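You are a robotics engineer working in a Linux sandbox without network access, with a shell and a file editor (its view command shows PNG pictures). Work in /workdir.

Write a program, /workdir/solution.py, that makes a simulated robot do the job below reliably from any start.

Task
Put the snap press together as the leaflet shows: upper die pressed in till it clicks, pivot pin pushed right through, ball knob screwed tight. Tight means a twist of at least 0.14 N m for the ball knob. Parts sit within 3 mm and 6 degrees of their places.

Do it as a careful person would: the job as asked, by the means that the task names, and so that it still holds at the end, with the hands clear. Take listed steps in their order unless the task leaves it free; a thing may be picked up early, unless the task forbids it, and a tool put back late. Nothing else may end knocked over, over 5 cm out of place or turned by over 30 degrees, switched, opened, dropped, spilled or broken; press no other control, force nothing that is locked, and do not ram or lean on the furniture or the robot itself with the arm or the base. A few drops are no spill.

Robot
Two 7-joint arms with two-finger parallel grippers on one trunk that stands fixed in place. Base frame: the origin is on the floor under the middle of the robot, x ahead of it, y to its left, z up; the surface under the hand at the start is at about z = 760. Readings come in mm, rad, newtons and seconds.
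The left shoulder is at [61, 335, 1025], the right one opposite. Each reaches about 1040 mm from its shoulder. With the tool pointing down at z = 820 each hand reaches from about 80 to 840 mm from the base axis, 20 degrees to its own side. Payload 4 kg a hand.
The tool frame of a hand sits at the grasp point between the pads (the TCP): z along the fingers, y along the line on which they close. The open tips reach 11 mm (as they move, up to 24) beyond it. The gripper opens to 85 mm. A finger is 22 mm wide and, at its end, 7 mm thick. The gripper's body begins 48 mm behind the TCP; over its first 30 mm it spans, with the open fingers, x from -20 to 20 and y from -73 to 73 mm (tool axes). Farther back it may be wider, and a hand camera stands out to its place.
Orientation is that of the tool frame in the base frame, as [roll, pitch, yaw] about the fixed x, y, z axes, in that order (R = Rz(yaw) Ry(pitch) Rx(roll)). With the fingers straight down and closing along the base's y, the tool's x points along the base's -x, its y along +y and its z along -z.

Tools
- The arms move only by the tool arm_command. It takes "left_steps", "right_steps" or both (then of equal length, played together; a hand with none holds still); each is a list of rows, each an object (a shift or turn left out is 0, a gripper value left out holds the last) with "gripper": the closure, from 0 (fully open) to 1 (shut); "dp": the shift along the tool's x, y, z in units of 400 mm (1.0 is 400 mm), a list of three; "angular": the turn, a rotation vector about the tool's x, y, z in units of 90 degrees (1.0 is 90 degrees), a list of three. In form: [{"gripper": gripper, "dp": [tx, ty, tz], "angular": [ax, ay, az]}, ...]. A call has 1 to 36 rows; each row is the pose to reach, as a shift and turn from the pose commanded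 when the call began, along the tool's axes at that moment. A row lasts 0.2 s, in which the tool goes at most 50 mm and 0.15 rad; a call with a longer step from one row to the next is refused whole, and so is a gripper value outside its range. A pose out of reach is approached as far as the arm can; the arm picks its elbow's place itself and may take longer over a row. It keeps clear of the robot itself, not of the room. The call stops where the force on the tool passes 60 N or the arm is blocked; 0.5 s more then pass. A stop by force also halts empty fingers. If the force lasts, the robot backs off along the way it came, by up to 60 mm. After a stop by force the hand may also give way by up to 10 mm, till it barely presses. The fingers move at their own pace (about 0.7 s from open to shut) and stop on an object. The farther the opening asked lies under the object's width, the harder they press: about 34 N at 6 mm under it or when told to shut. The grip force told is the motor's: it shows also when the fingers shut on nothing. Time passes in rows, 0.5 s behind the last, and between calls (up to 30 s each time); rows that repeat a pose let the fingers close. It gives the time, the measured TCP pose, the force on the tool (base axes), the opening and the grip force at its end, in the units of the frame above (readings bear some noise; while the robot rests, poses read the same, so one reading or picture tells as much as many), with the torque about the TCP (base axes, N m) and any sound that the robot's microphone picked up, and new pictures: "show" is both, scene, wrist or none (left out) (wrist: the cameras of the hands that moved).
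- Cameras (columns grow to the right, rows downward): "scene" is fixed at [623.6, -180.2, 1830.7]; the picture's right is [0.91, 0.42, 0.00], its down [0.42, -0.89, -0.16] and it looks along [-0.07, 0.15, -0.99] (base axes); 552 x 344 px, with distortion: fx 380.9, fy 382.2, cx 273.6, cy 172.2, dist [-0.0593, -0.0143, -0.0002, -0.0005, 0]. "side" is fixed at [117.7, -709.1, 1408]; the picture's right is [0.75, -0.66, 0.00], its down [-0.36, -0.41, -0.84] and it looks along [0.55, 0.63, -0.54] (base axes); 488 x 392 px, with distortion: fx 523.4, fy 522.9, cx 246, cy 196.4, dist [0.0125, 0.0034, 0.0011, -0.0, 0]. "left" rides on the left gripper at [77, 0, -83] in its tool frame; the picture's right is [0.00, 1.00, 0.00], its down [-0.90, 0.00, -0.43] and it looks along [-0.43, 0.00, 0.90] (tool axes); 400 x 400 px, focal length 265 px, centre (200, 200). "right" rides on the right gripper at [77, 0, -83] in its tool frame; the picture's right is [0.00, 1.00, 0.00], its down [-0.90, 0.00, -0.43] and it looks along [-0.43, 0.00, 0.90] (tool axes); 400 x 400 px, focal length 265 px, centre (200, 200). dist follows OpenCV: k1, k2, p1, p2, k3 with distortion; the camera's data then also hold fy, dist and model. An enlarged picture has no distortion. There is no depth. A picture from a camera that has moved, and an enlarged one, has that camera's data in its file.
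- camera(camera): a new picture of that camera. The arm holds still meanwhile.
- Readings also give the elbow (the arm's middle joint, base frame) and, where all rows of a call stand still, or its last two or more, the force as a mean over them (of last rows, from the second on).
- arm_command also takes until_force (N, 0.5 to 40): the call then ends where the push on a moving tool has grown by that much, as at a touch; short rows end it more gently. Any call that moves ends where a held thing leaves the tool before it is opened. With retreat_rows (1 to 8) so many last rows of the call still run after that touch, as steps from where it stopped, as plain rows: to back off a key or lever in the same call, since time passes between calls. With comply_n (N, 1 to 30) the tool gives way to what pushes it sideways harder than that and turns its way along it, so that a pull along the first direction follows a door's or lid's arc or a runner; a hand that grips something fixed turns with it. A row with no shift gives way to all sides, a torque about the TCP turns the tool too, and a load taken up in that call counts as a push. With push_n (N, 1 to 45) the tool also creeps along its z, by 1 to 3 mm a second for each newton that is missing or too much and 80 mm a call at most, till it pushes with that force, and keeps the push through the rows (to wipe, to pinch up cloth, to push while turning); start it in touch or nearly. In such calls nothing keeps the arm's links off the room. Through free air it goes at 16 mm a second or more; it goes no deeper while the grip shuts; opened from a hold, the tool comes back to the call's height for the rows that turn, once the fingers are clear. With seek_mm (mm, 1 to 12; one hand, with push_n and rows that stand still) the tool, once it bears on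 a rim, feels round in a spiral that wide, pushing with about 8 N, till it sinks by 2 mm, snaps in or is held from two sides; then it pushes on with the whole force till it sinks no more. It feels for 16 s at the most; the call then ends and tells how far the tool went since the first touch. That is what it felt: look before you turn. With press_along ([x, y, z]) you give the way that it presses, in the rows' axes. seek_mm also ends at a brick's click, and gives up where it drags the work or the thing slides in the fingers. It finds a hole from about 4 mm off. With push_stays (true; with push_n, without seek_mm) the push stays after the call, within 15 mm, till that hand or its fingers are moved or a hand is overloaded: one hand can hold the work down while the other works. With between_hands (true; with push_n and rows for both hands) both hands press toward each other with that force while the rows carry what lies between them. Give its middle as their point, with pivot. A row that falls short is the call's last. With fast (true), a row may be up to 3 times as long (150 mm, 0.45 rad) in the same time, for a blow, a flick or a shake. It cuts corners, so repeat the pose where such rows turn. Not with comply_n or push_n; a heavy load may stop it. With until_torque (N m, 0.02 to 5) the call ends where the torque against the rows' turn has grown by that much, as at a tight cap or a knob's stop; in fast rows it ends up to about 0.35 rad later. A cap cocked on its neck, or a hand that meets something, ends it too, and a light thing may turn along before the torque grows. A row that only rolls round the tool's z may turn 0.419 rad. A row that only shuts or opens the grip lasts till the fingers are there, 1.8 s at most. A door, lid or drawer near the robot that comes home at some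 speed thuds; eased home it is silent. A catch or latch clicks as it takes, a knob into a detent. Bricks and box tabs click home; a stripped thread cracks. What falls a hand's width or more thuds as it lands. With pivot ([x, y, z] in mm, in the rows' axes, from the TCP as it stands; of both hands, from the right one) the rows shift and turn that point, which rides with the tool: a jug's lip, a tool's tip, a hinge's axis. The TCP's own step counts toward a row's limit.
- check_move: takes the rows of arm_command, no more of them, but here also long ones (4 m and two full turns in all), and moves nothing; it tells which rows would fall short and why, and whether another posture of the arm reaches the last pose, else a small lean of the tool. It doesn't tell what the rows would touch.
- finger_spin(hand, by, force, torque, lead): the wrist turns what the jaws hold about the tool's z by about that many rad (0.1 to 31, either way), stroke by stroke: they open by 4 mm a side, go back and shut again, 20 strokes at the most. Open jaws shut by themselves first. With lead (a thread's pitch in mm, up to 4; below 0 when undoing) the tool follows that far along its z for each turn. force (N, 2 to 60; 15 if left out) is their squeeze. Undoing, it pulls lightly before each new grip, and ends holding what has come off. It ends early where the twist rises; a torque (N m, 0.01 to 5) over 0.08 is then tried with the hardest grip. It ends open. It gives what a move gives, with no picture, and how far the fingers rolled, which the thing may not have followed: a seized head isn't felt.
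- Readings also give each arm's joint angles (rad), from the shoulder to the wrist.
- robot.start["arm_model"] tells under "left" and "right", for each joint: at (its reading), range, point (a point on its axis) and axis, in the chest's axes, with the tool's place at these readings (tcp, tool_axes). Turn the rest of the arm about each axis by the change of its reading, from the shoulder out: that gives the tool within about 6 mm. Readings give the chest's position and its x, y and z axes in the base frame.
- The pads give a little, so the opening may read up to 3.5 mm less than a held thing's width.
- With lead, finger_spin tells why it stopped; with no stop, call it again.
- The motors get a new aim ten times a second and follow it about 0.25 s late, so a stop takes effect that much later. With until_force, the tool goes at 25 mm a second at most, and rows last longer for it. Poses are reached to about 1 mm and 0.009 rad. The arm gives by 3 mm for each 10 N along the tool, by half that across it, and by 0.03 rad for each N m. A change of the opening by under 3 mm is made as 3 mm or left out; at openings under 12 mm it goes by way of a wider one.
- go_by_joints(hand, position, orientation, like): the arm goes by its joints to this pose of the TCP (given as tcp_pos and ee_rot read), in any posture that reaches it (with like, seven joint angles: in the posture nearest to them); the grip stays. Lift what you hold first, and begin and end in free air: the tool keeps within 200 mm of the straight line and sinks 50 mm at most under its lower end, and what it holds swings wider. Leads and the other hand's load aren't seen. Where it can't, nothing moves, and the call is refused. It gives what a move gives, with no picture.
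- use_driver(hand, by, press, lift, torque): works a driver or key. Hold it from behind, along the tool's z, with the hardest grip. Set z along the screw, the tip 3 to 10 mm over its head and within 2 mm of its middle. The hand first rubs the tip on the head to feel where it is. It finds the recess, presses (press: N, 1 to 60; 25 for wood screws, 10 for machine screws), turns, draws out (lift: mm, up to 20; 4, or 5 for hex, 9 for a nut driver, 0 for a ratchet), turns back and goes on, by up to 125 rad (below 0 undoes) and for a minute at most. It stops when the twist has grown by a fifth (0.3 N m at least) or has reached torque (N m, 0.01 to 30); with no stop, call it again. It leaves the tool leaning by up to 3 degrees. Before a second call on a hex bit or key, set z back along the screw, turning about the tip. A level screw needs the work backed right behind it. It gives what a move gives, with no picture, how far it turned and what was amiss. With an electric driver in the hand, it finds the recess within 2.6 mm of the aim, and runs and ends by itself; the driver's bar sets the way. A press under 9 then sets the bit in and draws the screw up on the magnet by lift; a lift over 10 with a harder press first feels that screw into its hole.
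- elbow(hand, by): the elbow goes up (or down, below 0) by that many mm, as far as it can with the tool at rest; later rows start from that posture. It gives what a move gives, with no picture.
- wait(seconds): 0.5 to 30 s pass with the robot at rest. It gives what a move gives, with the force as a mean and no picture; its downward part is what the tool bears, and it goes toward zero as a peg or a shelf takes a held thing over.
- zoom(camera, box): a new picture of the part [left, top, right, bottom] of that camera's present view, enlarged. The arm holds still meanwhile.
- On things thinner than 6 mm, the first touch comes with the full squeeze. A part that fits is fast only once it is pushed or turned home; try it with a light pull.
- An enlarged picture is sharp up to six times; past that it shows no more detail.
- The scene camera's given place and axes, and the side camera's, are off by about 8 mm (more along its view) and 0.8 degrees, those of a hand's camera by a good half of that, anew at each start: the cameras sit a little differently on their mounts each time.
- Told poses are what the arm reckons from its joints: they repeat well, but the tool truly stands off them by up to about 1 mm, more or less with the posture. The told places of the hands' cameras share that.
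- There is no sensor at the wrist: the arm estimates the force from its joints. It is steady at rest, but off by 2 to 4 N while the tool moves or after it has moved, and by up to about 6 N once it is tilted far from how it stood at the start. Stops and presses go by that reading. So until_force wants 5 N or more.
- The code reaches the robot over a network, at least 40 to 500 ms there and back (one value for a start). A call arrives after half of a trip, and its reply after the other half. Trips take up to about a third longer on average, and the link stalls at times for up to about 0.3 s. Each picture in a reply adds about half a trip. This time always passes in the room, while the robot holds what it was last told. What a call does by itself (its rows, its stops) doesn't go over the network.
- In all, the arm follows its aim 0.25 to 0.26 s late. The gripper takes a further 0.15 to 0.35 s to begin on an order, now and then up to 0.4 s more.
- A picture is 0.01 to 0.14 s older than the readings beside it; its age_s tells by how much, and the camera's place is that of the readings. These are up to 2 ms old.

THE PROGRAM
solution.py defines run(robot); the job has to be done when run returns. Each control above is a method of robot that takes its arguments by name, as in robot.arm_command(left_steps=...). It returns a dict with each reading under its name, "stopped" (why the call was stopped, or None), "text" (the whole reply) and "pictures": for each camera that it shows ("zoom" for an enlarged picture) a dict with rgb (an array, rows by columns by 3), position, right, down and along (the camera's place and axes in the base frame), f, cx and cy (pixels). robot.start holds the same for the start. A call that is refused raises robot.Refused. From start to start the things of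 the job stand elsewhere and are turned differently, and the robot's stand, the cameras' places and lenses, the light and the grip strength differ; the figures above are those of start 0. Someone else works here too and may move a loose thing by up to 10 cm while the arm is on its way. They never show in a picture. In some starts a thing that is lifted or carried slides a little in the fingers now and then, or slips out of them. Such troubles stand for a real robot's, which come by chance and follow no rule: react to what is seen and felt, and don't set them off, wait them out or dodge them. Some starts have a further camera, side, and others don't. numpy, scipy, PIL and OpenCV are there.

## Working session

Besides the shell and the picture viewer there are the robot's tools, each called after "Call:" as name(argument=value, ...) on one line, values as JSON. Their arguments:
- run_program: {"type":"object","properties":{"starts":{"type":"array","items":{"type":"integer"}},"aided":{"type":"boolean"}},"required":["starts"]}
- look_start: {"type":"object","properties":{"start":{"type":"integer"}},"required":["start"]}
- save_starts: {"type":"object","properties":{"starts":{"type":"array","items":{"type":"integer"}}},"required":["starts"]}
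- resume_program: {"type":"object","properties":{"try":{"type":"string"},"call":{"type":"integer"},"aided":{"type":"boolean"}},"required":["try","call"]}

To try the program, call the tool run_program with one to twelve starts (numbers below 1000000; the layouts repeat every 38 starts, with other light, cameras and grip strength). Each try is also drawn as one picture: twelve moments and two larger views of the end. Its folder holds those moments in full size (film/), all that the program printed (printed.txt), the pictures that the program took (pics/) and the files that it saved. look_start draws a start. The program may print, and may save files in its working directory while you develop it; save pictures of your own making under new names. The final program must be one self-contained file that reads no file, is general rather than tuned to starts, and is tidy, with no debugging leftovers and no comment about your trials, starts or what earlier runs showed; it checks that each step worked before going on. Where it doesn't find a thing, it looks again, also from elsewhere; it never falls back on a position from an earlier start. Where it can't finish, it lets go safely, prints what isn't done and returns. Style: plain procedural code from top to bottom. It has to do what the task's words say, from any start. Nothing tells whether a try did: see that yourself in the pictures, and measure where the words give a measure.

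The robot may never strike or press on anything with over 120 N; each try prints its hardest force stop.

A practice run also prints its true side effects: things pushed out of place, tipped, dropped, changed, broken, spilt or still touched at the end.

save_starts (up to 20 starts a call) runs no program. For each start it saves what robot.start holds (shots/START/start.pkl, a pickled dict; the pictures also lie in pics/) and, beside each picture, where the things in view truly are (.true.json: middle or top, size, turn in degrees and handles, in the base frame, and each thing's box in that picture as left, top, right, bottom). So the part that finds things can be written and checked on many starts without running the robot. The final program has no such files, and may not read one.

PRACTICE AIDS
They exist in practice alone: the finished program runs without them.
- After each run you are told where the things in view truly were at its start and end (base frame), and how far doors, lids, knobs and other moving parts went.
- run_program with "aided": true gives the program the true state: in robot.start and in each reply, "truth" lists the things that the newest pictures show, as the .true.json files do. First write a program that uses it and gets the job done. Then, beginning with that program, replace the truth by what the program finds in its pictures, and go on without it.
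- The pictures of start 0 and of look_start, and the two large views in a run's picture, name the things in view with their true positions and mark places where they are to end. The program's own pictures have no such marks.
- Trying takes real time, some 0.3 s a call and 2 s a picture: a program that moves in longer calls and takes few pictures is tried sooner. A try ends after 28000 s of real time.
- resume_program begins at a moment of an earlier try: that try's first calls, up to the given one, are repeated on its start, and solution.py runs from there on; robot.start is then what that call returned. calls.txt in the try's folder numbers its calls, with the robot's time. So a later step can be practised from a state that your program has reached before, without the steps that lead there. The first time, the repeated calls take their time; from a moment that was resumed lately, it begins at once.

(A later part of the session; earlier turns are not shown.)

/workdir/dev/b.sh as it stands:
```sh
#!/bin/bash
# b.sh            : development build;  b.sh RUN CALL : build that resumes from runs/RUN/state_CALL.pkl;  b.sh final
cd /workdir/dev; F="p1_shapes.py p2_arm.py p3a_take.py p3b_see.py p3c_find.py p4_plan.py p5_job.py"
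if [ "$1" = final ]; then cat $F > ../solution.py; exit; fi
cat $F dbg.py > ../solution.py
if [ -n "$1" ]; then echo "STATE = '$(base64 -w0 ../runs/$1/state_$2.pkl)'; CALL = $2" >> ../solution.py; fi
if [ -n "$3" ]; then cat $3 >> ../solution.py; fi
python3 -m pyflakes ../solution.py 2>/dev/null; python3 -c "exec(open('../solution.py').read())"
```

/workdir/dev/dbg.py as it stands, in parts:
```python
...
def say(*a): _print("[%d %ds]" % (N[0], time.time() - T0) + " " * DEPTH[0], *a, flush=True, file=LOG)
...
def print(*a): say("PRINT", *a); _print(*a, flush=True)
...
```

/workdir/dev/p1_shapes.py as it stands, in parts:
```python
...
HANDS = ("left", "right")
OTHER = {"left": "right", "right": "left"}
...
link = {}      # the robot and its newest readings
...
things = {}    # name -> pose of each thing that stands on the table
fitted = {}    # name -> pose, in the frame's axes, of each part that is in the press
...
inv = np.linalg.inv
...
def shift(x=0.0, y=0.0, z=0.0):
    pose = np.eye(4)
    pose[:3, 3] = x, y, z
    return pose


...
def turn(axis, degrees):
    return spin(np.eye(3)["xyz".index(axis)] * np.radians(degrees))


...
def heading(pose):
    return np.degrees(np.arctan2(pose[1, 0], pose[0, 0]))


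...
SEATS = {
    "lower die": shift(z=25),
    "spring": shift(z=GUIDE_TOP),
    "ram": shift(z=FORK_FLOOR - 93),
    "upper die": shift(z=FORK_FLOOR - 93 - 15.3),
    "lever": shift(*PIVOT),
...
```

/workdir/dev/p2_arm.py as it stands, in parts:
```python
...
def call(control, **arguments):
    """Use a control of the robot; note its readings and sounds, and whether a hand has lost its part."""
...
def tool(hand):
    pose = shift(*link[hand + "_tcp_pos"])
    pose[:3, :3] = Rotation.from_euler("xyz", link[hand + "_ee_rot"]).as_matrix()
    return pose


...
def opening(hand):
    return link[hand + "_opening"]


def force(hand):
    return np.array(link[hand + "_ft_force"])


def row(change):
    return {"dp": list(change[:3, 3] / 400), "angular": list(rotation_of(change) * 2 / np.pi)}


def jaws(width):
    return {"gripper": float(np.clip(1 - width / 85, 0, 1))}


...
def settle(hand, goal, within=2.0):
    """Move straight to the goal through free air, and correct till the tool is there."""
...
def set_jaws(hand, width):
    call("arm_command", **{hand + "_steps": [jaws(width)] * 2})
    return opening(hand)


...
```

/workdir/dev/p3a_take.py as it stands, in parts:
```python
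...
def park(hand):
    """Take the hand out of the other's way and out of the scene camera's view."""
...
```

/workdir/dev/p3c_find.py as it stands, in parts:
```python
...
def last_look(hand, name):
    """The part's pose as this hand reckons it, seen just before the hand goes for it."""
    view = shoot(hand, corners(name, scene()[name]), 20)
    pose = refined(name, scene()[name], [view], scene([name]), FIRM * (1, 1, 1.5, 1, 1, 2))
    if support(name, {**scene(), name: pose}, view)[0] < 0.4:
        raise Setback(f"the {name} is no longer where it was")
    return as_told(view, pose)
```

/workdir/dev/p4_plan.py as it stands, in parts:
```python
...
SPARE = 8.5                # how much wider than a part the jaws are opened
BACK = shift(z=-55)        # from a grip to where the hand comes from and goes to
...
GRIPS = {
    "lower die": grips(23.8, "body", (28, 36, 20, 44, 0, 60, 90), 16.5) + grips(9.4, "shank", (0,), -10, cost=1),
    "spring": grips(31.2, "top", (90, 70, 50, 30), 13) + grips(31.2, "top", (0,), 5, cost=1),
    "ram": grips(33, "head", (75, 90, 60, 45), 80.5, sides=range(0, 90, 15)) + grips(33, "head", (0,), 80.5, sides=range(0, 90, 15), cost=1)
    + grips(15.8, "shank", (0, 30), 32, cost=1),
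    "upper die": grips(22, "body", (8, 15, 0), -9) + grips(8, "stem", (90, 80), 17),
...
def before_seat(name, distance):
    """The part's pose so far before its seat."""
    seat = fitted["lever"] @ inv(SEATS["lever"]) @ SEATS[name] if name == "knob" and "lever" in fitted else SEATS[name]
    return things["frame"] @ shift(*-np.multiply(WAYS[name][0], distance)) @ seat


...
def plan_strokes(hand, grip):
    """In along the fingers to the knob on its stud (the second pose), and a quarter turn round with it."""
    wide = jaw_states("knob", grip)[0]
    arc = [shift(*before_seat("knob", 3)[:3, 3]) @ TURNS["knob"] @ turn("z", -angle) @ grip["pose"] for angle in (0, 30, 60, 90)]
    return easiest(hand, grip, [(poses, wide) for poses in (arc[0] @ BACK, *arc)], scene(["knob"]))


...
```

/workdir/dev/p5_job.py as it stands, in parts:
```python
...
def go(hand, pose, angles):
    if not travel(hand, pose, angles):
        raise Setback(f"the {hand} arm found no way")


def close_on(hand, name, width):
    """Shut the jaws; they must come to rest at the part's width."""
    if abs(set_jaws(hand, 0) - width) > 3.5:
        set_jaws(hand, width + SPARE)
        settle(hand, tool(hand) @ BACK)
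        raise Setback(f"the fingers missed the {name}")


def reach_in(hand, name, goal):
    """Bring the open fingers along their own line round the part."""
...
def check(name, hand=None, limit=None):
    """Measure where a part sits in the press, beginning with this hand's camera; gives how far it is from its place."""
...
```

```bash
cd /workdir; cut -c1-200 runs/030_start47/log.txt | head -60; tail -12 /tmp/mon.txt
```

```text
[644 1372s] grip left 45
[651 1385s] last_look left knob [0.1  0.58 0.04]
[655 1390s] ease l went 30.4 short 1.19 F [-1.17  0.92  2.9 ]
[663 1419s] 0 2 ff 5.0 35.1 dT [-0.01  0.02 -0.02] tool z -0.00 abs 0.05 dF [-0.71  0.15  1.  ] off [-0.09  0.12  0.19] 0.00 
[664 1428s] STOPPED arm_command stopped in row 18 (left hand): the held thing left the tool; the commanded pose is now the measured one
[665 1430s] 1 2 ff 15.1 35.6 dT [0.02 0.08 0.02] tool z -0.02 abs 0.04 dF [0.39 0.13 0.1 ] off [ 0.  0. -0.] 0.00 
[666 1433s] TEXT left hand out of reach, approached as far as the arm can: row 8 (row 8: joint 4 at its end (1 is at the shoulder); short by 2.0 mm and 0.07 rad)
[667 1434s] 2 2 ff 0.0 43.5 dT [-0.01  0.01 -0.01] tool z 0.01 abs -0.00 dF [ 0.01 -0.1  -0.  ] off [ 0.29 -0.   -0.28] -0.00 
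[668 1435s] TEXT left hand out of reach, approached as far as the arm can: row 1 (row 1: joint 4 at its end (1 is at the shoulder); short by 2.0 mm and 0.122 rad)
[669 1436s] 3 2 ff 0.0 43.5 dT [-0.01 -0.04 -0.02] tool z -0.01 abs 0.01 dF [ 0.31 -0.08 -0.2 ] off [ 0.11 -0.08 -0.03] -0.08 
[670 1437s] TEXT left hand out of reach, approached as far as the arm can: row 1 (row 1: joint 4 at its end (1 is at the shoulder); short by 2.0 mm and 0.122 rad)
[671 1438s] 4 2 ff 0.0 43.5 dT [-0.01 -0.02 -0.02] tool z -0.00 abs 0.02 dF [ 0.2   0.01 -0.  ] off [0. 0. 0.] -0.00 
[672 1439s] TEXT left hand out of reach, approached as far as the arm can: row 1 (row 1: joint 4 at its end (1 is at the shoulder); short by 2.0 mm and 0.122 rad)
[673 1440s] 5 2 ff 0.0 43.5 dT [ 0.    0.02 -0.01] tool z 0.02 abs 0.03 dF [-0.1  -0.01  0.  ] off [-0.   -0.1   0.28] 0.08 
[674 1441s] TEXT left hand out of reach, approached as far as the arm can: row 1 (row 1: joint 4 at its end (1 is at the shoulder); short by 2.0 mm and 0.122 rad)
[675 1444s] 6 2 ff 0.2 44.0 dT [-0.03  0.   -0.02] tool z -0.00 abs 0.04 dF [ 0.01 -0.1   0.4 ] off [-0.2  -0.06  0.08] -0.00 
[676 1446s] TEXT left hand out of reach, approached as far as the arm can: row 1 (row 1: joint 4 at its end (1 is at the shoulder); short by 2.0 mm and 0.122 rad)
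[677 1449s] 7 2 ff 0.3 44.0 dT [-0.02  0.03  0.  ] tool z 0.00 abs 0.07 dF [-0.09 -0.11  0.2 ] off [ 0. -0. -0.] -0.00 
[678 1452s] TEXT left hand out of reach, approached as far as the arm can: row 1 (row 1: joint 4 at its end (1 is at the shoulder); short by 2.0 mm and 0.122 rad)
[679 1453s] 8 2 ff 0.0 43.5 dT [-0.04  0.02 -0.01] tool z -0.01 abs 0.09 dF [-0.18 -0.31  0.1 ] off [0. 0. 0.] 0.00 
[680 1455s] TEXT left hand out of reach, approached as far as the arm can: row 1 (row 1: joint 4 at its end (1 is at the shoulder); short by 2.0 mm and 0.122 rad)
[681 1457s] 9 2 ff 0.6 44.0 dT [ 0.   -0.03 -0.02] tool z 0.00 abs 0.04 dF [ 0.21 -0.09 -0.1 ] off [ 0. -0. -0.] 0.00 
[682 1460s] TEXT left hand out of reach, approached as far as the arm can: row 1 (row 1: joint 4 at its end (1 is at the shoulder); short by 2.0 mm and 0.122 rad)
[683 1463s] 10 2 ff 0.6 44.0 dT [0.   0.   0.02] tool z -0.01 abs 0.01 dF [-0.21  0.18  0.1 ] off [-0.17  0.01 -0.03] 0.00 
[684 1466s] TEXT left hand out of reach, approached as far as the arm can: row 1 (row 1: joint 4 at its end (1 is at the shoulder); short by 2.0 mm and 0.122 rad)
[685 1469s] 11 2 ff 0.7 44.0 dT [-0.03  0.   -0.02] tool z -0.00 abs 0.04 dF [-0.7  -0.05  0.2 ] off [0.01 0.14 0.01] -0.08 
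[686 1472s] TEXT left hand out of reach, approached as far as the arm can: row 1 (row 1: joint 4 at its end (1 is at the shoulder); short by 2.0 mm and 0.122 rad)
[687 1475s] 12 2 ff 1.5 44.0 dT [-0.02 -0.06 -0.04] tool z -0.01 abs 0.04 dF [-0.09 -0.11  0.  ] off [-0.47 -0.2  -0.06] -0.00 
[688 1477s] TEXT left hand out of reach, approached as far as the arm can: row 1 (row 1: joint 4 at its end (1 is at the shoulder); short by 2.0 mm and 0.122 rad)
[689 1480s] 13 2 ff 1.2 44.0 dT [-0.01 -0.02 -0.01] tool z -0.01 abs 0.03 dF [ 0.01 -0.1  -0.1 ] off [ 0.1  -0.01  0.1 ] 0.00 
[690 1483s] TEXT left hand out of reach, approached as far as the arm can: row 1 (row 1: joint 4 at its end (1 is at the shoulder); short by 2.0 mm and 0.122 rad)
[691 1486s] 14 2 ff 1.7 44.0 dT [0.02 0.01 0.02] tool z 0.00 abs 0.07 dF [-0.32  0.28 -0.2 ] off [ 0.05 -0.07  0.05] 0.00 
[692 1488s] TEXT left hand out of reach, approached as far as the arm can: row 1 (row 1: joint 4 at its end (1 is at the shoulder); short by 2.0 mm and 0.122 rad)
[693 1491s] 15 2 ff 1.4 44.0 dT [-0.02  0.01 -0.03] tool z 0.01 abs 0.07 dF [ 0.01 -0.1  -0.  ] off [-0.  0.  0.] 0.00 
[694 1494s] TEXT left hand out of reach, approached as far as the arm can: row 1 (row 1: joint 4 at its end (1 is at the shoulder); short by 2.0 mm and 0.122 rad)
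[695 1496s] 16 2 ff 1.7 44.4 dT [-0.02  0.02  0.  ] tool z -0.00 abs 0.05 dF [-0.3  -0.02  0.1 ] off [ 0. -0.  0.] 0.00 
[696 1499s] TEXT left hand out of reach, approached as far as the arm can: row 1 (row 1: joint 4 at its end (1 is at the shoulder); short by 2.0 mm and 0.122 rad)
[697 1501s] 17 2 ff 2.8 44.4 dT [-0.01 -0.01 -0.01] tool z -0.00 abs 0.08 dF [ 0.1   0.01 -0.  ] off [ 0. -0. -0.] 0.00 
[698 1504s] TEXT left hand out of reach, approached as far as the arm can: row 1 (row 1: joint 4 at its end (1 is at the shoulder); short by 2.0 mm and 0.122 rad)
[699 1507s] 18 2 ff 3.9 44.8 dT [ 0.01 -0.01 -0.01] tool z 0.01 abs 0.09 dF [0.09 0.21 0.  ] off [ 0.05 -0.07  0.05] 0.00 
[700 1510s] TEXT left hand out of reach, approached as far as the arm can: row 1 (row 1: joint 4 at its end (1 is at the shoulder); short by 2.0 mm and 0.122 rad)
[701 1512s] 19 2 ff 4.4 44.8 dT [0.01 0.01 0.01] tool z 0.00 abs 0.08 dF [-0.12  0.29  0.  ] off [ 0.1  -0.15  0.09] 0.00 
[702 1515s] TEXT left hand out of reach, approached as far as the arm can: row 1 (row 1: joint 4 at its end (1 is at the shoulder); short by 2.0 mm and 0.122 rad)
[703 1517s] 20 2 ff 3.3 44.8 dT [-0.02 -0.04 -0.04] tool z -0.00 abs 0.09 dF [0.69 0.15 0.1 ] off [ 0.1  -0.15  0.1 ] -0.00 
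[704 1520s] TEXT left hand out of reach, approached as far as the arm can: row 1 (row 1: joint 4 at its end (1 is at the shoulder); short by 2.0 mm and 0.122 rad)
[705 1522s] 21 2 ff 3.8 44.8 dT [0.01 0.03 0.03] tool z -0.00 abs 0.04 dF [-0.21  0.09  0.  ] off [ 0. -0. -0.] -0.00 
[706 1525s] TEXT left hand out of reach, approached as far as the arm can: row 1 (row 1: joint 4 at its end (1 is at the shoulder); short by 2.0 mm and 0.122 rad)
[707 1528s] 22 2 ff 3.7 44.8 dT [-0.02 -0.02 -0.02] tool z -0.01 abs 0.03 dF [-0.08 -0.31 -0.2 ] off [0. 0. 0.] -0.00 
[708 1531s] TEXT left hand out of reach, approached as far as the arm can: row 1 (row 1: joint 4 at its end (1 is at the shoulder); short by 2.0 mm and 0.122 rad)
[709 1533s] 23 2 ff 3.6 44.8 dT [-0.01  0.01  0.  ] tool z -0.00 abs 0.08 dF [-0.01  0.1   0.2 ] off [ 0.1 -0.   0.1] 0.00 
[710 1536s] TEXT left hand out of reach, approached as far as the arm can: row 1 (row 1: joint 4 at its end (1 is at the shoulder); short by 2.0 mm and 0.122 rad)
[711 1539s] 24 2 ff 4.1 44.4 dT [-0.04  0.04 -0.01] tool z 0.00 abs 0.10 dF [-0.28 -0.32  0.1 ] off [ 0.05 -0.07  0.05] 0.00 
[712 1541s] TEXT left hand out of reach, approached as far as the arm can: row 1 (row 1: joint 4 at its end (1 is at the shoulder); short by 2.0 mm and 0.122 rad)
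[713 1544s] 25 2 ff 3.6 44.8 dT [0.01 0.03 0.03] tool z -0.00 abs 0.14 dF [-0.11  0.19  0.2 ] off [ 0. -0.  0.] 0.00 
[714 1547s] TEXT left hand out of reach, approached as far as the arm can: row 1 (row 1: joint 4 at its end (1 is at the shoulder); short by 2.0 mm and 0.122 rad)
[715 1550s] 26 2 ff 3.3 44.4 dT [-0.01  0.07  0.03] tool z 0.01 abs 0.13 dF [-0.21  0.09  0.2 ] off [ 0.05 -0.07  0.05] -0.00 
[716 1553s] TEXT left hand out of reach, approached as far as the arm can: row 1 (row 1: joint 4 at its end (1 is at the shoulder); short by 2.0 mm and 0.122 rad)
[717 1556s] 27 2 ff 3.4 44.4 dT [-0.03 -0.01 -0.03] tool z -0.00 abs 0.11 dF [ 0.12 -0.29  0.1 ] off [ 0. -0. -0.] -0.00 
[718 1559s] TEXT left hand out of reach, approached as far as the arm can: row 1 (row 1: joint 4 at its end (1 is at the shoulder); short by 2.0 mm and 0.122 rad)
[719 1561s] 28 2 ff 3.9 44.8 dT [-0.01  0.02 -0.01] tool z 0.01 abs 0.11 dF [-0.19 -0.11  0.  ] off [-0. -0. -0.] 0.00 
00:46:02
Mem:            3984         340        3678          13         180        3644
  RSS %CPU COMMAND
13804  0.3 /process_api --firecracker-init --addr 0.0.0.0:2024 --max-ws-buffer-size 32768 --block-lo
 3964  0.0 ps -eo rss,pcpu,args --sort=-rss
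00:47:02
Mem:            3984         324        3702          13         162        3660
  RSS %CPU COMMAND
13804  0.3 /process_api --firecracker-init --addr 0.0.0.0:2024 --max-ws-buffer-size 32768 --block-lo
 3984  0.0 ps -eo rss,pcpu,args --sort=-rss
```

```bash
cd /workdir; grep -B2 -A1 -E "^ *[0-9]{5,6} +[0-9.]+ .*" /tmp/mon.txt | grep -E "^ *[0-9]{6}|^ *[2-9][0-9]{4}" | sort -rn | head -3; grep Mem /tmp/mon.txt | awk '{print $3}' | sort -n | tail -2; tail -3 runs/030_start47/log.txt | cut -c1-100
```

```text
410
410
[1526 2873s] TEXT left hand out of reach, approached as far as the arm can: row 1 (row 1: joint 4 at
[1526 2873s] PRINT tightening: the left arm fell short
[1532 2878s] PRINT Not done: tightening the knob.
```

```bash
cd /workdir/dev; cat > x3.py <<'E'

class Done(BaseException): pass
def finish():
  try:
    cost, path, angles, hand, grip = min(((*plan_strokes(hand, grip), hand, grip) for hand in HANDS for grip in GRIPS["knob"]), key=lambda plan: plan[0])
    say("grip", hand, grip["zone"])
    park(OTHER[hand])
    set_jaws(hand, grip["width"] + SPARE)
    go(hand, path[0], angles)
    start = shift(*last_look(hand, "knob")[:2, 3] - before_seat("knob", 3)[:2, 3]) @ path[1]
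    reach_in(hand, "knob", start)
    close_on(hand, "knob", grip["width"])
    start = shift(*-things["frame"][:3, 1] * fitted["knob"][1, 3]) @ start
    settle(hand, start, 0.4)
    axis = inv(grip["pose"])
    set_jaws(hand, grip["width"] + SPARE)
    def arc(a, b):
        return [row(inv(tool(hand)) @ start @ axis @ turn("z", -angle) @ shift(z=-angle / 150) @ inv(axis)) for angle in np.linspace(a, b, 2 + int(abs(a - b) / 7.6))[1:]]
    def stroke(a, b, under):
        back = arc(heading(start @ inv(tool(hand))), a)
        r = call("arm_command", **{hand + "_steps": back + [{**back[-1], **jaws(35.6 - under)}] * 2 + arc(a, b)})
        t0, f0, ff, op, p0 = np.array(link[hand + "_wrist_torque"]), force(hand), link[hand + "_finger_force"], opening(hand), tool(hand)
        set_jaws(hand, grip["width"] + SPARE)
        dt = t0 - link[hand + "_wrist_torque"]
        say(a, b, under, "at %.1f" % heading(start @ inv(p0)), "ff", ff, op, "dT", dt, "tz %.2f" % (dt @ tool(hand)[:3, 2]), "abs %.2f" % (t0 @ p0[:3, 2]), "dF", things["frame"][:3, :3].T @ (f0 - force(hand)), link["heard"][-30:])
        return dt[2]
    for k in range(32):
        if abs(stroke(0, 90, 35)) > 0.17: break
    stroke(90, 0, 35)
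    for a in range(0, 90, 10): stroke(a, a + 10, 35)
    for under in (3, 4, 6, 35, 35, 35): stroke(0, 60, under)
    settle(hand, tool(hand) @ BACK)
    fitted["lever"] = SEATS["lever"]; fitted["knob"] = SEATS["knob"]
    check("knob", hand); check("pin")
  finally: raise Done
_run2 = run
def run(robot):
    try: _run2(robot)
    except Done: pass
E
./b.sh 026_start47 643 x3.py
```

```text
(no output)
```

Call:
resume_program(try="026_start47", call=643, aided=true)

```text
start 47: the program ran to its end; ended at 1373 s after 86 calls; force stops 0; side effects: none; picture: runs/031_start47/film.png
truly, at the start (base frame, mm): snap press frame middle [655.0, 28.0, 872.0], turned 176.0 degrees; lower die middle [759.0, 187.0, 786.0], turned -102.0 degrees; return spring middle [647.0, 308.0, 776.0], turned 154.0 degrees; square ram middle [769.0, 231.0, 812.0], turned -102.0 degrees; press lever middle [503.0, -161.0, 785.0], turned -93.0 degrees; pivot pin middle [735.0, -211.0, 778.0], turned -126.0 degrees; upper die middle [567.0, 195.0, 772.0], turned -139.0 degrees; ball knob middle [750.0, 143.0, 804.0], turned -102.0 degrees; lever rest middle [502.0, -178.0, 768.0], turned -93.0 degrees
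truly, at the end (base frame, mm): snap press frame middle [655.0, 28.0, 872.0], turned 176.0 degrees; lower die middle [685.0, 26.0, 801.0], turned -163.0 degrees; return spring middle [686.0, 26.0, 928.0], turned 88.0 degrees; square ram middle [685.0, 25.0, 910.0], turned -94.0 degrees; press lever middle [686.0, 26.0, 974.0], turned 176.0 degrees; pivot pin middle [600.0, 36.0, 968.0], turned 176.0 degrees; ball knob middle [784.0, 18.0, 1000.0], turned -56.0 degrees; die rack middle [759.0, 185.0, 779.0], turned -102.0 degrees; lever rest middle [502.0, -178.0, 768.0], turned -93.0 degrees; interfacing sheet middle [662.0, -663.0, 760.0], its own corners [[808.0, -889.0, 760.0], [905.0, -562.0, 760.0], [522.0, -445.0, 760.0], [425.0, -772.0, 761.0]], 100% lying open; snap press leaflet middle [960.0, 100.0, 893.0], turned -108.0 degrees; pin cradle middle [741.0, -219.0, 769.0], turned -130.0 degrees
```

```bash
cd /workdir; cut -c1-170 runs/031_start47/log.txt | head -70
```

```text
[644 0s] grip left 45
[651 10s] last_look left knob [0.04 0.78 0.11]
[653 12s] ease l went 31.4 short 0.19 F [-0.55 -0.74  2.8 ]
[663 33s] 0 90 35 at 89.9 ff 43.1 35.6 dT [ 0.04 -0.05 -0.01] tz 0.05 abs -0.00 dF [ 0.25 -0.68 -0.  ] 
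[665 45s] 0 90 35 at 89.9 ff 43.9 35.6 dT [0.14 0.3  0.15] tz -0.28 abs -0.30 dF [-0.29  2.69  0.3 ] 
[667 56s] 0 90 35 at 90.2 ff 42.4 35.6 dT [-0.05 -0.04 -0.1 ] tz 0.09 abs -0.04 dF [-0.07 -0.41  0.5 ] 
[669 68s] 0 90 35 at 90.2 ff 44.0 35.6 dT [ 0.04 -0.03  0.08] tz -0.03 abs 0.01 dF [ 0.91 -0.14  2.4 ] 
[671 79s] 0 90 35 at 89.9 ff 44.3 35.6 dT [0.13 0.32 0.1 ] tz -0.27 abs -0.24 dF [-1.31 -1.2   3.8 ] 
[673 91s] 0 90 35 at 90.0 ff 43.9 35.6 dT [-0.11  0.11  0.16] tz -0.21 abs -0.18 dF [ 0.31 -0.18  0.8 ] 
[675 102s] 0 90 35 at 89.9 ff 43.9 35.6 dT [-0.01  0.43  0.02] tz -0.31 abs -0.35 dF [-0.25 -0.72  3.6 ] 
[677 114s] 0 90 35 at 89.8 ff 43.8 35.6 dT [ 0.04 -0.03  0.16] tz -0.09 abs -0.01 dF [2.02 1.25 0.6 ] 
[679 125s] 0 90 35 at 89.9 ff 43.5 35.6 dT [-0.24  0.11  0.11] tz -0.20 abs -0.18 dF [-0.16 -1.92  2.9 ] 
[681 137s] 0 90 35 at 90.1 ff 43.8 35.6 dT [-0.23  0.19  0.01] tz -0.18 abs -0.16 dF [-0.75 -2.06  1.2 ] 
[683 147s] 0 90 35 at 90.1 ff 43.2 35.6 dT [ 0.09  0.15 -0.11] tz -0.01 abs -0.02 dF [-0.91  1.54  0.9 ] 
[685 157s] 0 90 35 at 90.0 ff 43.8 35.6 dT [0.18 0.11 0.22] tz -0.20 abs -0.09 dF [2.17 0.56 2.7 ] 
[687 165s] 90 0 35 at 0.0 ff 43.2 35.6 dT [-0.08  0.15 -0.14] tz 0.07 abs 0.09 dF [-0.41 -1.33 -0.5 ] 
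[689 170s] 0 10 35 at 9.8 ff 42.7 35.6 dT [ 0.18 -0.1   0.15] tz 0.01 abs -0.03 dF [-1.86  2.17  1.5 ] 
[691 175s] 10 20 35 at 20.2 ff 43.0 35.6 dT [0. 0. 0.] tz 0.00 abs 0.05 dF [-0.21  0.09  0.4 ] 
[693 181s] 20 30 35 at 30.0 ff 43.9 35.6 dT [-0.02 -0.09  0.15] tz -0.10 abs 0.02 dF [-0.47  0.97  1.6 ] 
[695 188s] 30 40 35 at 40.0 ff 42.5 35.6 dT [-0.02  0.19 -0.12] tz 0.01 abs 0.01 dF [-0.73 -0.96  3.  ] 
[697 193s] 40 50 35 at 49.9 ff 44.0 35.6 dT [-0.01 -0.02 -0.04] tz 0.03 abs -0.00 dF [-0.38 -0.23  0.5 ] 
[699 198s] 50 60 35 at 59.9 ff 43.8 35.6 dT [0.   0.02 0.02] tz -0.02 abs 0.06 dF [ 0.36  0.63 -0.4 ] 
[701 203s] 60 70 35 at 70.1 ff 43.0 35.6 dT [ 0.03 -0.1   0.15] tz -0.04 abs -0.01 dF [ 2.84 -0.4   1.  ] 
[703 208s] 70 80 35 at 79.9 ff 43.8 35.6 dT [ 0.02  0.03 -0.03] tz 0.01 abs 0.11 dF [0.1  0.01 0.9 ] 
[705 212s] 80 90 35 at 90.0 ff 43.5 35.6 dT [ 0.06  0.04 -0.01] tz -0.01 abs -0.03 dF [0.29 0.12 0.6 ] 
[707 223s] 0 60 3 at 60.1 ff 21.0 35.6 dT [0.15 0.1  0.08] tz -0.03 abs 0.07 dF [-1.1   1.32  2.7 ] 
[709 233s] 0 60 4 at 60.1 ff 19.8 35.6 dT [-0.04  0.15 -0.04] tz -0.07 abs -0.07 dF [-1.72  0.28  0.9 ] 
[711 242s] 0 60 6 at 60.0 ff 26.5 35.1 dT [-0.03  0.02  0.01] tz -0.03 abs 0.01 dF [-0.3  -0.02  1.9 ] 
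[713 250s] 0 60 35 at 60.1 ff 43.7 35.6 dT [-0.05  0.01 -0.03] tz -0.01 abs -0.02 dF [-0.48 -0.34 -0.2 ] 
[715 259s] 0 60 35 at 60.0 ff 43.8 35.6 dT [0.27 0.28 0.01] tz -0.01 abs 0.02 dF [-2.33  1.74  2.6 ] 
[717 268s] 0 60 35 at 60.0 ff 43.6 35.1 dT [0.09 0.12 0.03] tz -0.04 abs -0.01 dF [-0.56  0.86  1.9 ] 
[724 275s] v01_m_knob moved [-0.17  0.15  3.37] [-0.1 -0.2  0.1] sup [1.   0.98] [1. 0.] frame moved [-0.3  0. ] lever d[-0.01  0.18  0.09] tilt[ 0.  -0.3] yaw -0.1 [0.99
[724 275s] check knob 3.24 d[ 0.16 -0.4   3.21] tilt[-0.2  0.4] yaw 0.2 truth [784.0, 18.0, 1000.0] y-56.0 t0
[729 283s] v02_m_pin moved [ 1.31  0.18 -0.17] [ 0.5  0.3 -0. ] sup [1.   0.98] [0.94 0.91] frame moved [0.1 0.1] lever d[-0.01  0.18  0.09] tilt[ 0.  -0.3] yaw -0.1 [0.9
[729 283s] check pin 1.39 d[ 0.85 -0.73  0.4 ] tilt[ 0.6 -0.9] yaw -0.1 truth [600.0, 36.0, 968.0] y176.0 t91
```

```bash
cd /workdir/dev; python3 - <<'E'
s=open('x3.py').read()
i=s.index('    for k in range(32):'); j=s.index('    settle(hand, tool(hand) @ BACK)')
s=s[:i]+'''    q = say
    for k in range(21): stroke(0, 90, 35, False)
    for k in range(26): stroke(30 * (k % 3), 30 * (k % 3) + 30, 35)
    for under in (4, 6, 35): stroke(30, 40, under); stroke(40, 50, under); stroke(50, 60, under)
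'''+s[j:]
s=s.replace('def stroke(a, b, under):','def stroke(a, b, under, tell=True):').replace('        say(a, b, under,','        if tell: say(a, b, under,')
open('x3.py','w').write(s)
E
./b.sh 026_start47 643 x3.py
```

```text
(no output)
```

Call:
resume_program(try="026_start47", call=643, aided=true)

```text
start 47: the program ran to its end; ended at 1547 s after 145 calls; force stops 0; side effects: none; picture: runs/032_start47/film.png
truly, at the start (base frame, mm): snap press frame middle [655.0, 28.0, 872.0], turned 176.0 degrees; lower die middle [759.0, 187.0, 786.0], turned -102.0 degrees; return spring middle [647.0, 308.0, 776.0], turned 154.0 degrees; square ram middle [769.0, 231.0, 812.0], turned -102.0 degrees; press lever middle [503.0, -161.0, 785.0], turned -93.0 degrees; pivot pin middle [735.0, -211.0, 778.0], turned -126.0 degrees; upper die middle [567.0, 195.0, 772.0], turned -139.0 degrees; ball knob middle [750.0, 143.0, 804.0], turned -102.0 degrees; lever rest middle [502.0, -178.0, 768.0], turned -93.0 degrees
truly, at the end (base frame, mm): snap press frame middle [655.0, 33.0, 872.0], turned 173.0 degrees; lower die middle [685.0, 29.0, 801.0], turned -166.0 degrees; return spring middle [686.0, 29.0, 928.0], turned 84.0 degrees; square ram middle [685.0, 29.0, 910.0], turned -97.0 degrees; press lever middle [687.0, 27.0, 974.0], turned 171.0 degrees; pivot pin middle [601.0, 44.0, 968.0], turned 172.0 degrees; ball knob middle [784.0, 12.0, 997.0], turned -56.0 degrees; die rack middle [759.0, 185.0, 779.0], turned -102.0 degrees; lever rest middle [502.0, -178.0, 768.0], turned -93.0 degrees; interfacing sheet middle [662.0, -663.0, 760.0], its own corners [[808.0, -889.0, 760.0], [905.0, -562.0, 760.0], [522.0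, -445.0, 760.0], [425.0, -772.0, 761.0]], 100% lying open; snap press leaflet middle [960.0, 100.0, 893.0], turned -108.0 degrees; pin cradle middle [741.0, -219.0, 769.0], turned -130.0 degrees
```

```bash
cd /workdir; cut -c1-170 runs/032_start47/log.txt | head -70
```

```text
[644 0s] grip left 45
[651 8s] last_look left knob [0.07 0.75 0.1 ]
[657 12s] ease l went 31.4 short 0.63 F [-1.57  0.89  3.7 ]
[707 274s] 0 30 35 at 30.1 ff 43.1 35.6 dT [0.1  0.02 0.16] tz -0.05 abs 0.05 dF [-3.2   1.27  0.4 ] 
[709 280s] 30 60 35 at 59.9 ff 44.0 35.6 dT [0.01 0.03 0.02] tz -0.02 abs 0.00 dF [0.58 0.24 0.4 ] 
[711 285s] 60 90 35 at 90.0 ff 43.6 35.6 dT [ 0.03 -0.01 -0.03] tz 0.03 abs 0.06 dF [ 1.05 -0.63 -0.2 ] 
[713 293s] 0 30 35 at 30.2 ff 43.0 35.6 dT [-0.02 -0.06 -0.01] tz 0.00 abs 0.07 dF [ 0.11 -0.09 -0.2 ] 
[715 299s] 30 60 35 at 59.9 ff 43.3 35.6 dT [-0.1   0.06  0.05] tz -0.12 abs -0.09 dF [ 1.61 -0.08  1.6 ] 
[717 305s] 60 90 35 at 90.1 ff 43.7 35.6 dT [ 0.   -0.07  0.05] tz 0.01 abs -0.02 dF [0.19 0.11 0.2 ] 
[719 314s] 0 30 35 at 29.8 ff 43.7 35.6 dT [ 0.   -0.22 -0.05] tz 0.08 abs 0.12 dF [-4.1 -0.2 -1.7] 
[721 320s] 30 60 35 at 59.8 ff 43.8 35.6 dT [ 0.06 -0.03  0.26] tz -0.14 abs -0.08 dF [3.21 1.43 3.  ] 
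[723 325s] 60 90 35 at 88.8 ff 41.9 35.6 dT [0.09 0.35 0.63] tz -0.67 abs -0.73 dF [-0.32  4.49  1.1 ] 
[725 333s] 0 30 35 at 28.9 ff 39.4 34.4 dT [-0.09  0.14  0.52] tz -0.45 abs -0.39 dF [4.49 1.73 2.1 ] 
[727 340s] 30 60 35 at 59.3 ff 41.7 35.1 dT [0.04 0.16 1.  ] tz -0.77 abs -0.74 dF [-2.94  6.    0.8 ] 
[729 347s] 60 90 35 at 90.7 ff 36.1 33.6 dT [-0.01  0.18  0.67] tz -0.60 abs -0.56 dF [5.09 0.37 1.7 ] 
[731 357s] 0 30 35 at 29.6 ff 43.5 35.6 dT [-0.16 -0.19  1.06] tz -0.81 abs -0.82 dF [-7.93  5.64 -0.49] 
[733 364s] 30 60 35 at 60.9 ff 43.2 33.6 dT [-0.08  0.14  0.56] tz -0.51 abs -0.36 dF [5.73 1.22 2.2 ] 
[735 372s] 60 90 35 at 90.8 ff 43.3 33.2 dT [0.03 0.31 0.61] tz -0.64 abs -0.73 dF [12.29  1.99  2.79] 
[737 383s] 0 30 35 at 29.0 ff 44.1 34.4 dT [-0.08 -0.18  0.84] tz -0.60 abs -0.62 dF [-9.83  7.01  2.61] 
[739 390s] 30 60 35 at 61.0 ff 43.5 33.2 dT [0.03 0.17 0.8 ] tz -0.65 abs -0.71 dF [8.42 2.81 3.3 ] 
[741 399s] 60 90 35 at 90.2 ff 43.3 35.6 dT [-0.2  -0.02  0.68] tz -0.50 abs -0.51 dF [5.35 6.4  1.3 ] 
[743 412s] 0 30 35 at 29.6 ff 41.7 35.1 dT [-0.03 -0.33  0.78] tz -0.51 abs -0.51 dF [-9.3   6.64  2.51] 
[745 419s] 30 60 35 at 60.2 ff 43.5 33.6 dT [-0.12 -0.1   0.86] tz -0.62 abs -0.56 dF [7.31 2.84 0.7 ] 
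[747 427s] 60 90 35 at 90.5 ff 43.7 35.6 dT [0.01 0.03 0.53] tz -0.39 abs -0.48 dF [2.7  4.31 3.  ] 
[749 436s] 0 30 35 at 29.4 ff 44.5 35.1 dT [-0.32 -0.33  0.8 ] tz -0.73 abs -0.79 dF [-9.01  6.67 -1.89] 
[751 445s] 30 60 35 at 61.6 ff 43.3 33.6 dT [-0.13  0.17  0.46] tz -0.48 abs -0.46 dF [4.9  4.27 0.5 ] 
[753 454s] 60 90 35 at 90.1 ff 42.3 35.6 dT [0.01 0.12 0.47] tz -0.41 abs -0.64 dF [5.24 6.5  0.6 ] 
[755 468s] 0 30 35 at 29.9 ff 43.7 34.0 dT [-0.32 -0.56  0.73] tz -0.63 abs -0.47 dF [-10.82   5.43   1.11] 
[757 476s] 30 60 35 at 60.7 ff 43.6 33.6 dT [ 0.03 -0.08  0.84] tz -0.55 abs -0.44 dF [ 7.78 -0.84  2.09] 
[759 482s] 30 40 4 at 40.8 ff 16.5 35.1 dT [-0.1   0.    0.23] tz -0.23 abs -0.30 dF [-1.55  1.99  0.9 ] 
[761 488s] 40 50 4 at 49.2 ff 20.5 35.6 dT [-0.05  0.22  0.48] tz -0.46 abs -0.46 dF [-0.61  1.46  0.8 ] 
[763 493s] 50 60 4 at 59.4 ff 19.8 35.1 dT [-0.11  0.07  0.28] tz -0.29 abs -0.19 dF [-0.71  1.55  0.3 ] 
[765 499s] 30 40 6 at 39.0 ff 33.9 35.6 dT [-0.2  -0.1   0.67] tz -0.57 abs -0.54 dF [-3.1   3.99 -0.5 ] 
[767 504s] 40 50 6 at 50.0 ff 27.0 35.6 dT [ 0.12 -0.1   0.91] tz -0.53 abs -0.44 dF [0.98 4.48 0.8 ] 
[769 508s] 50 60 6 at 58.8 ff 32.2 35.1 dT [-0.11  0.14  0.6 ] tz -0.55 abs -0.43 dF [-1.07  2.33  0.6 ] 
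[771 515s] 30 40 35 at 38.5 ff 43.8 35.6 dT [-0.12 -0.11  0.81] tz -0.62 abs -0.58 dF [-2.7   4.12  0.1 ] 
[773 520s] 40 50 35 at 50.4 ff 43.5 34.9 dT [0.04 0.11 0.7 ] tz -0.52 abs -0.55 dF [3.75 3.58 1.6 ] 
[775 526s] 50 60 35 at 58.8 ff 40.8 34.9 dT [-0.22  0.16  0.79] tz -0.75 abs -0.68 dF [3.1  2.93 0.9 ] 
[783 534s] v01_m_knob moved [-0.62  5.03  1.49] [-1.7 -0.1  0.1] sup [1.   0.99] [0.95 0.  ] frame moved [-0.1 -0. ] lever d[ 0.87 -1.01 -0.09] tilt[ 0.3 -0.6] yaw -1.7 [
[783 534s] check knob 2.91 d[-1.6   0.68  0.53] tilt[-0.5  2.2] yaw 1.8 truth [784.0, 12.0, 997.0] y-56.0 t0
[788 542s] v02_m_pin moved [-0.41  0.16  7.14] [ 0.6 -1.9 -0. ] sup [0.94 0.96] [0.88 0.92] frame moved [ 0.9 -2.9] lever d[ 0.87 -1.01 -0.09] tilt[ 0.3 -0.6] yaw -1.7 [0
[788 542s] check pin 1.78 d[-1.06 -0.54  0.88] tilt[ 0.7 -0.9] yaw -0.1 truth [601.0, 44.0, 968.0] y172.0 t91
```

```bash
cd /workdir; python3 - <<'E'
import numpy as np
for s in (44,47,49):
    L=[l.split() for l in open(f'runs/026_start{s}/calls.txt')]
    t=np.array([float(l[1]) for l in L]); d=np.diff(t); k=np.array([l[3]=='go_by_joints' for l in L])
    dd=d[k[1:]&k[:-1]]
    print(s,len(dd),np.percentile(dd,[0,5,25,50,75,95,100]).round(1), 'zooms',sum(l[3]=='zoom' for l in L),'gbj',k.sum(),'cmd',sum(l[3]=='arm_command' for l in L), t[-1])
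E
grep -A42 "===== ram" runs/026_start44/printed.txt | cut -c1-175 | head -48
```

```text
44 305 [ 1.1  1.4  1.7  1.9  2.3  3.1 10.8] zooms 98 gbj 406 cmd 596 1774.4
47 382 [ 1.1  1.6  1.8  2.1  2.8  4.8 12. ] zooms 196 gbj 572 cmd 878 2832.3
49 249 [ 1.4  1.6  1.9  2.2  2.6  4.  11.1] zooms 95 gbj 343 cmd 557 1858.1
[198 421s] ===== ram
[206 434s]  v09_r_ram [649.3 198.7 812.4] z[0. 0. 1.] sup 0.97 truth [649.0, 200.0, 812.0] y-96.0 t180
[206 436s]  plan right head slope 60 cost 1.2 87
[216 451s]  last_look right ram [-0.73  0.82 -0.46]
[220 455s]  grip right ram 41.7 -> 32.7 [ 1.3 -2.8  0.6]
[242 493s]  v10_m_ram moved [-0.53  0.18  0.08] [ 0.5 -0.6 -0. ] sup [1.   0.96 0.91] [0.97 0.79 0.95] frame moved [-0.4  0.9] 
[254 507s]  ease r went 4.0 short 3.87 F [0.46 2.29 6.8 ]
[260 514s]  ease r went 3.8 short 3.70 F [-0.67  1.32  5.7 ]
[267 523s]  ease r went 3.5 short 3.84 F [1.13 1.27 7.3 ]
[274 534s]  ease r went 4.6 short 3.82 F [-0.47  1.52  6.9 ]
[281 544s]  ease r went 4.2 short 3.64 F [0.66 2.49 6.3 ]
[288 555s]  ease r went 4.8 short 3.61 F [-0.05  2.2   6.1 ]
[294 562s]  ease r went 2.9 short 4.01 F [-1.82  3.25  1.8 ]
[313 592s]  v11_m_ram moved [0.04 0.04 0.2 ] [ 0.1 -0.4 -0.3] sup [0.99 0.98 0.92] [0.98 0.8  0.92] frame moved [ 0. -0.] 
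[325 605s]  ease r went 4.1 short 3.57 F [-0.22  3.21  5.9 ]
[332 614s]  ease r went 4.5 short 3.72 F [-1.4   0.14  6.3 ]
[338 622s]  ease r went 2.3 short 5.60 F [-1.76  1.65 -0.8 ]
[343 628s]  ease r went 4.5 short 3.60 F [1.83 1.15 6.7 ]
[349 636s]  ease r went 1.9 short 6.51 F [-0.66  1.42  0.9 ]
[353 643s]  ease r went 4.7 short 3.40 F [0.37 2.89 6.6 ]
[359 649s]  ease r went 3.2 short 3.94 F [0.04 1.7  4.2 ]
[378 682s]  v12_m_ram moved [ 0.51  0.   -0.06] [ 0.4 -0.4 -0.9] sup [0.99 0.87 0.96] [0.97 0.77 0.95] frame moved [ 0.2 -0.7] 
[401 711s]  v13_m_ram moved [ 0.16 -0.48 -0.14] [-0.2 -0.  -0.1] sup [0.99 0.96] [1.   0.79] frame moved [ 0.2 -0.5] 
[401 711s]  check ram 0.46 d[-0.03  0.06  0.03] tilt[-0.   0.2] yaw 0.1 truth [584.0, -155.0, 910.0] y-88.0 t180
[401 711s] ===== upper die
[412 729s]  v14_r_upperdie [466.7 192.9 772.1] z[-0. -0.  1.] sup 0.94 truth [466.0, 194.0, 772.0] y-90.0 t180
[412 729s]  plan right stem slope 89 cost 6.1 8
[423 743s]  last_look right upper die [-0.17  0.4  -0.45]
[431 749s]  grip right upper die 16.5 -> 8.1 [ 0.8 -1.6  0.1]
[433 752s]  hand_over right
[446 776s]  v15_m_upperdie moved [-0.35  0.58 -0.95] [ 0.9  0.7 -0.3] sup [0.9 1. ] [0. 0.] frame moved [0. 0.] 
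[455 784s]  grip left upper die 30.3 -> 21.9 [0.6 0.7 1.9]
[478 824s]  v16_m_upperdie moved [-0.23 -0.32 -0.19] [-0.1  0.8 -0.3] sup [0.98 0.92 0.94] [0.93 0.85 0.59] frame moved [-0.2  1.3] 
[486 841s]  press r 12 z 982.0 [np.float64(1.6), np.float64(12.8)]
[500 867s]  press r 13 z 982.0 [np.float64(2.3), np.float64(12.8)]
[501 871s]  TEXT heard: snap
[501 871s]  press l 8 z 857.9 [np.float64(-7.5), np.float64(14.0)]
[502 875s]  press l 2 z 856.1 [np.float64(-2.1), np.float64(11.5)]
[524 909s]  v17_m_upperdie moved [ 0.29 -0.04 -0.21] [-0.  -0.   0.1] sup [1.   0.96] [0.96 0.91] frame moved [ 0.2 -0.1] 
[524 909s]  check upper die 0.27 d[ 0.16  0.11 -0.17] tilt[-0.   0.1] yaw 0.3 truth [584.0, -155.0, 860.0] y-151.0 t180
[524 909s] ===== lever
[534 931s]  v18_r_lever [484.3  26.8 776.8] z[ 0.01 -0.01  1.  ] sup 0.93 truth [483.0, 27.0, 777.0] y-141.0 t0
[534 933s]  plan right -95 slope 89 cost 0.5 43
```

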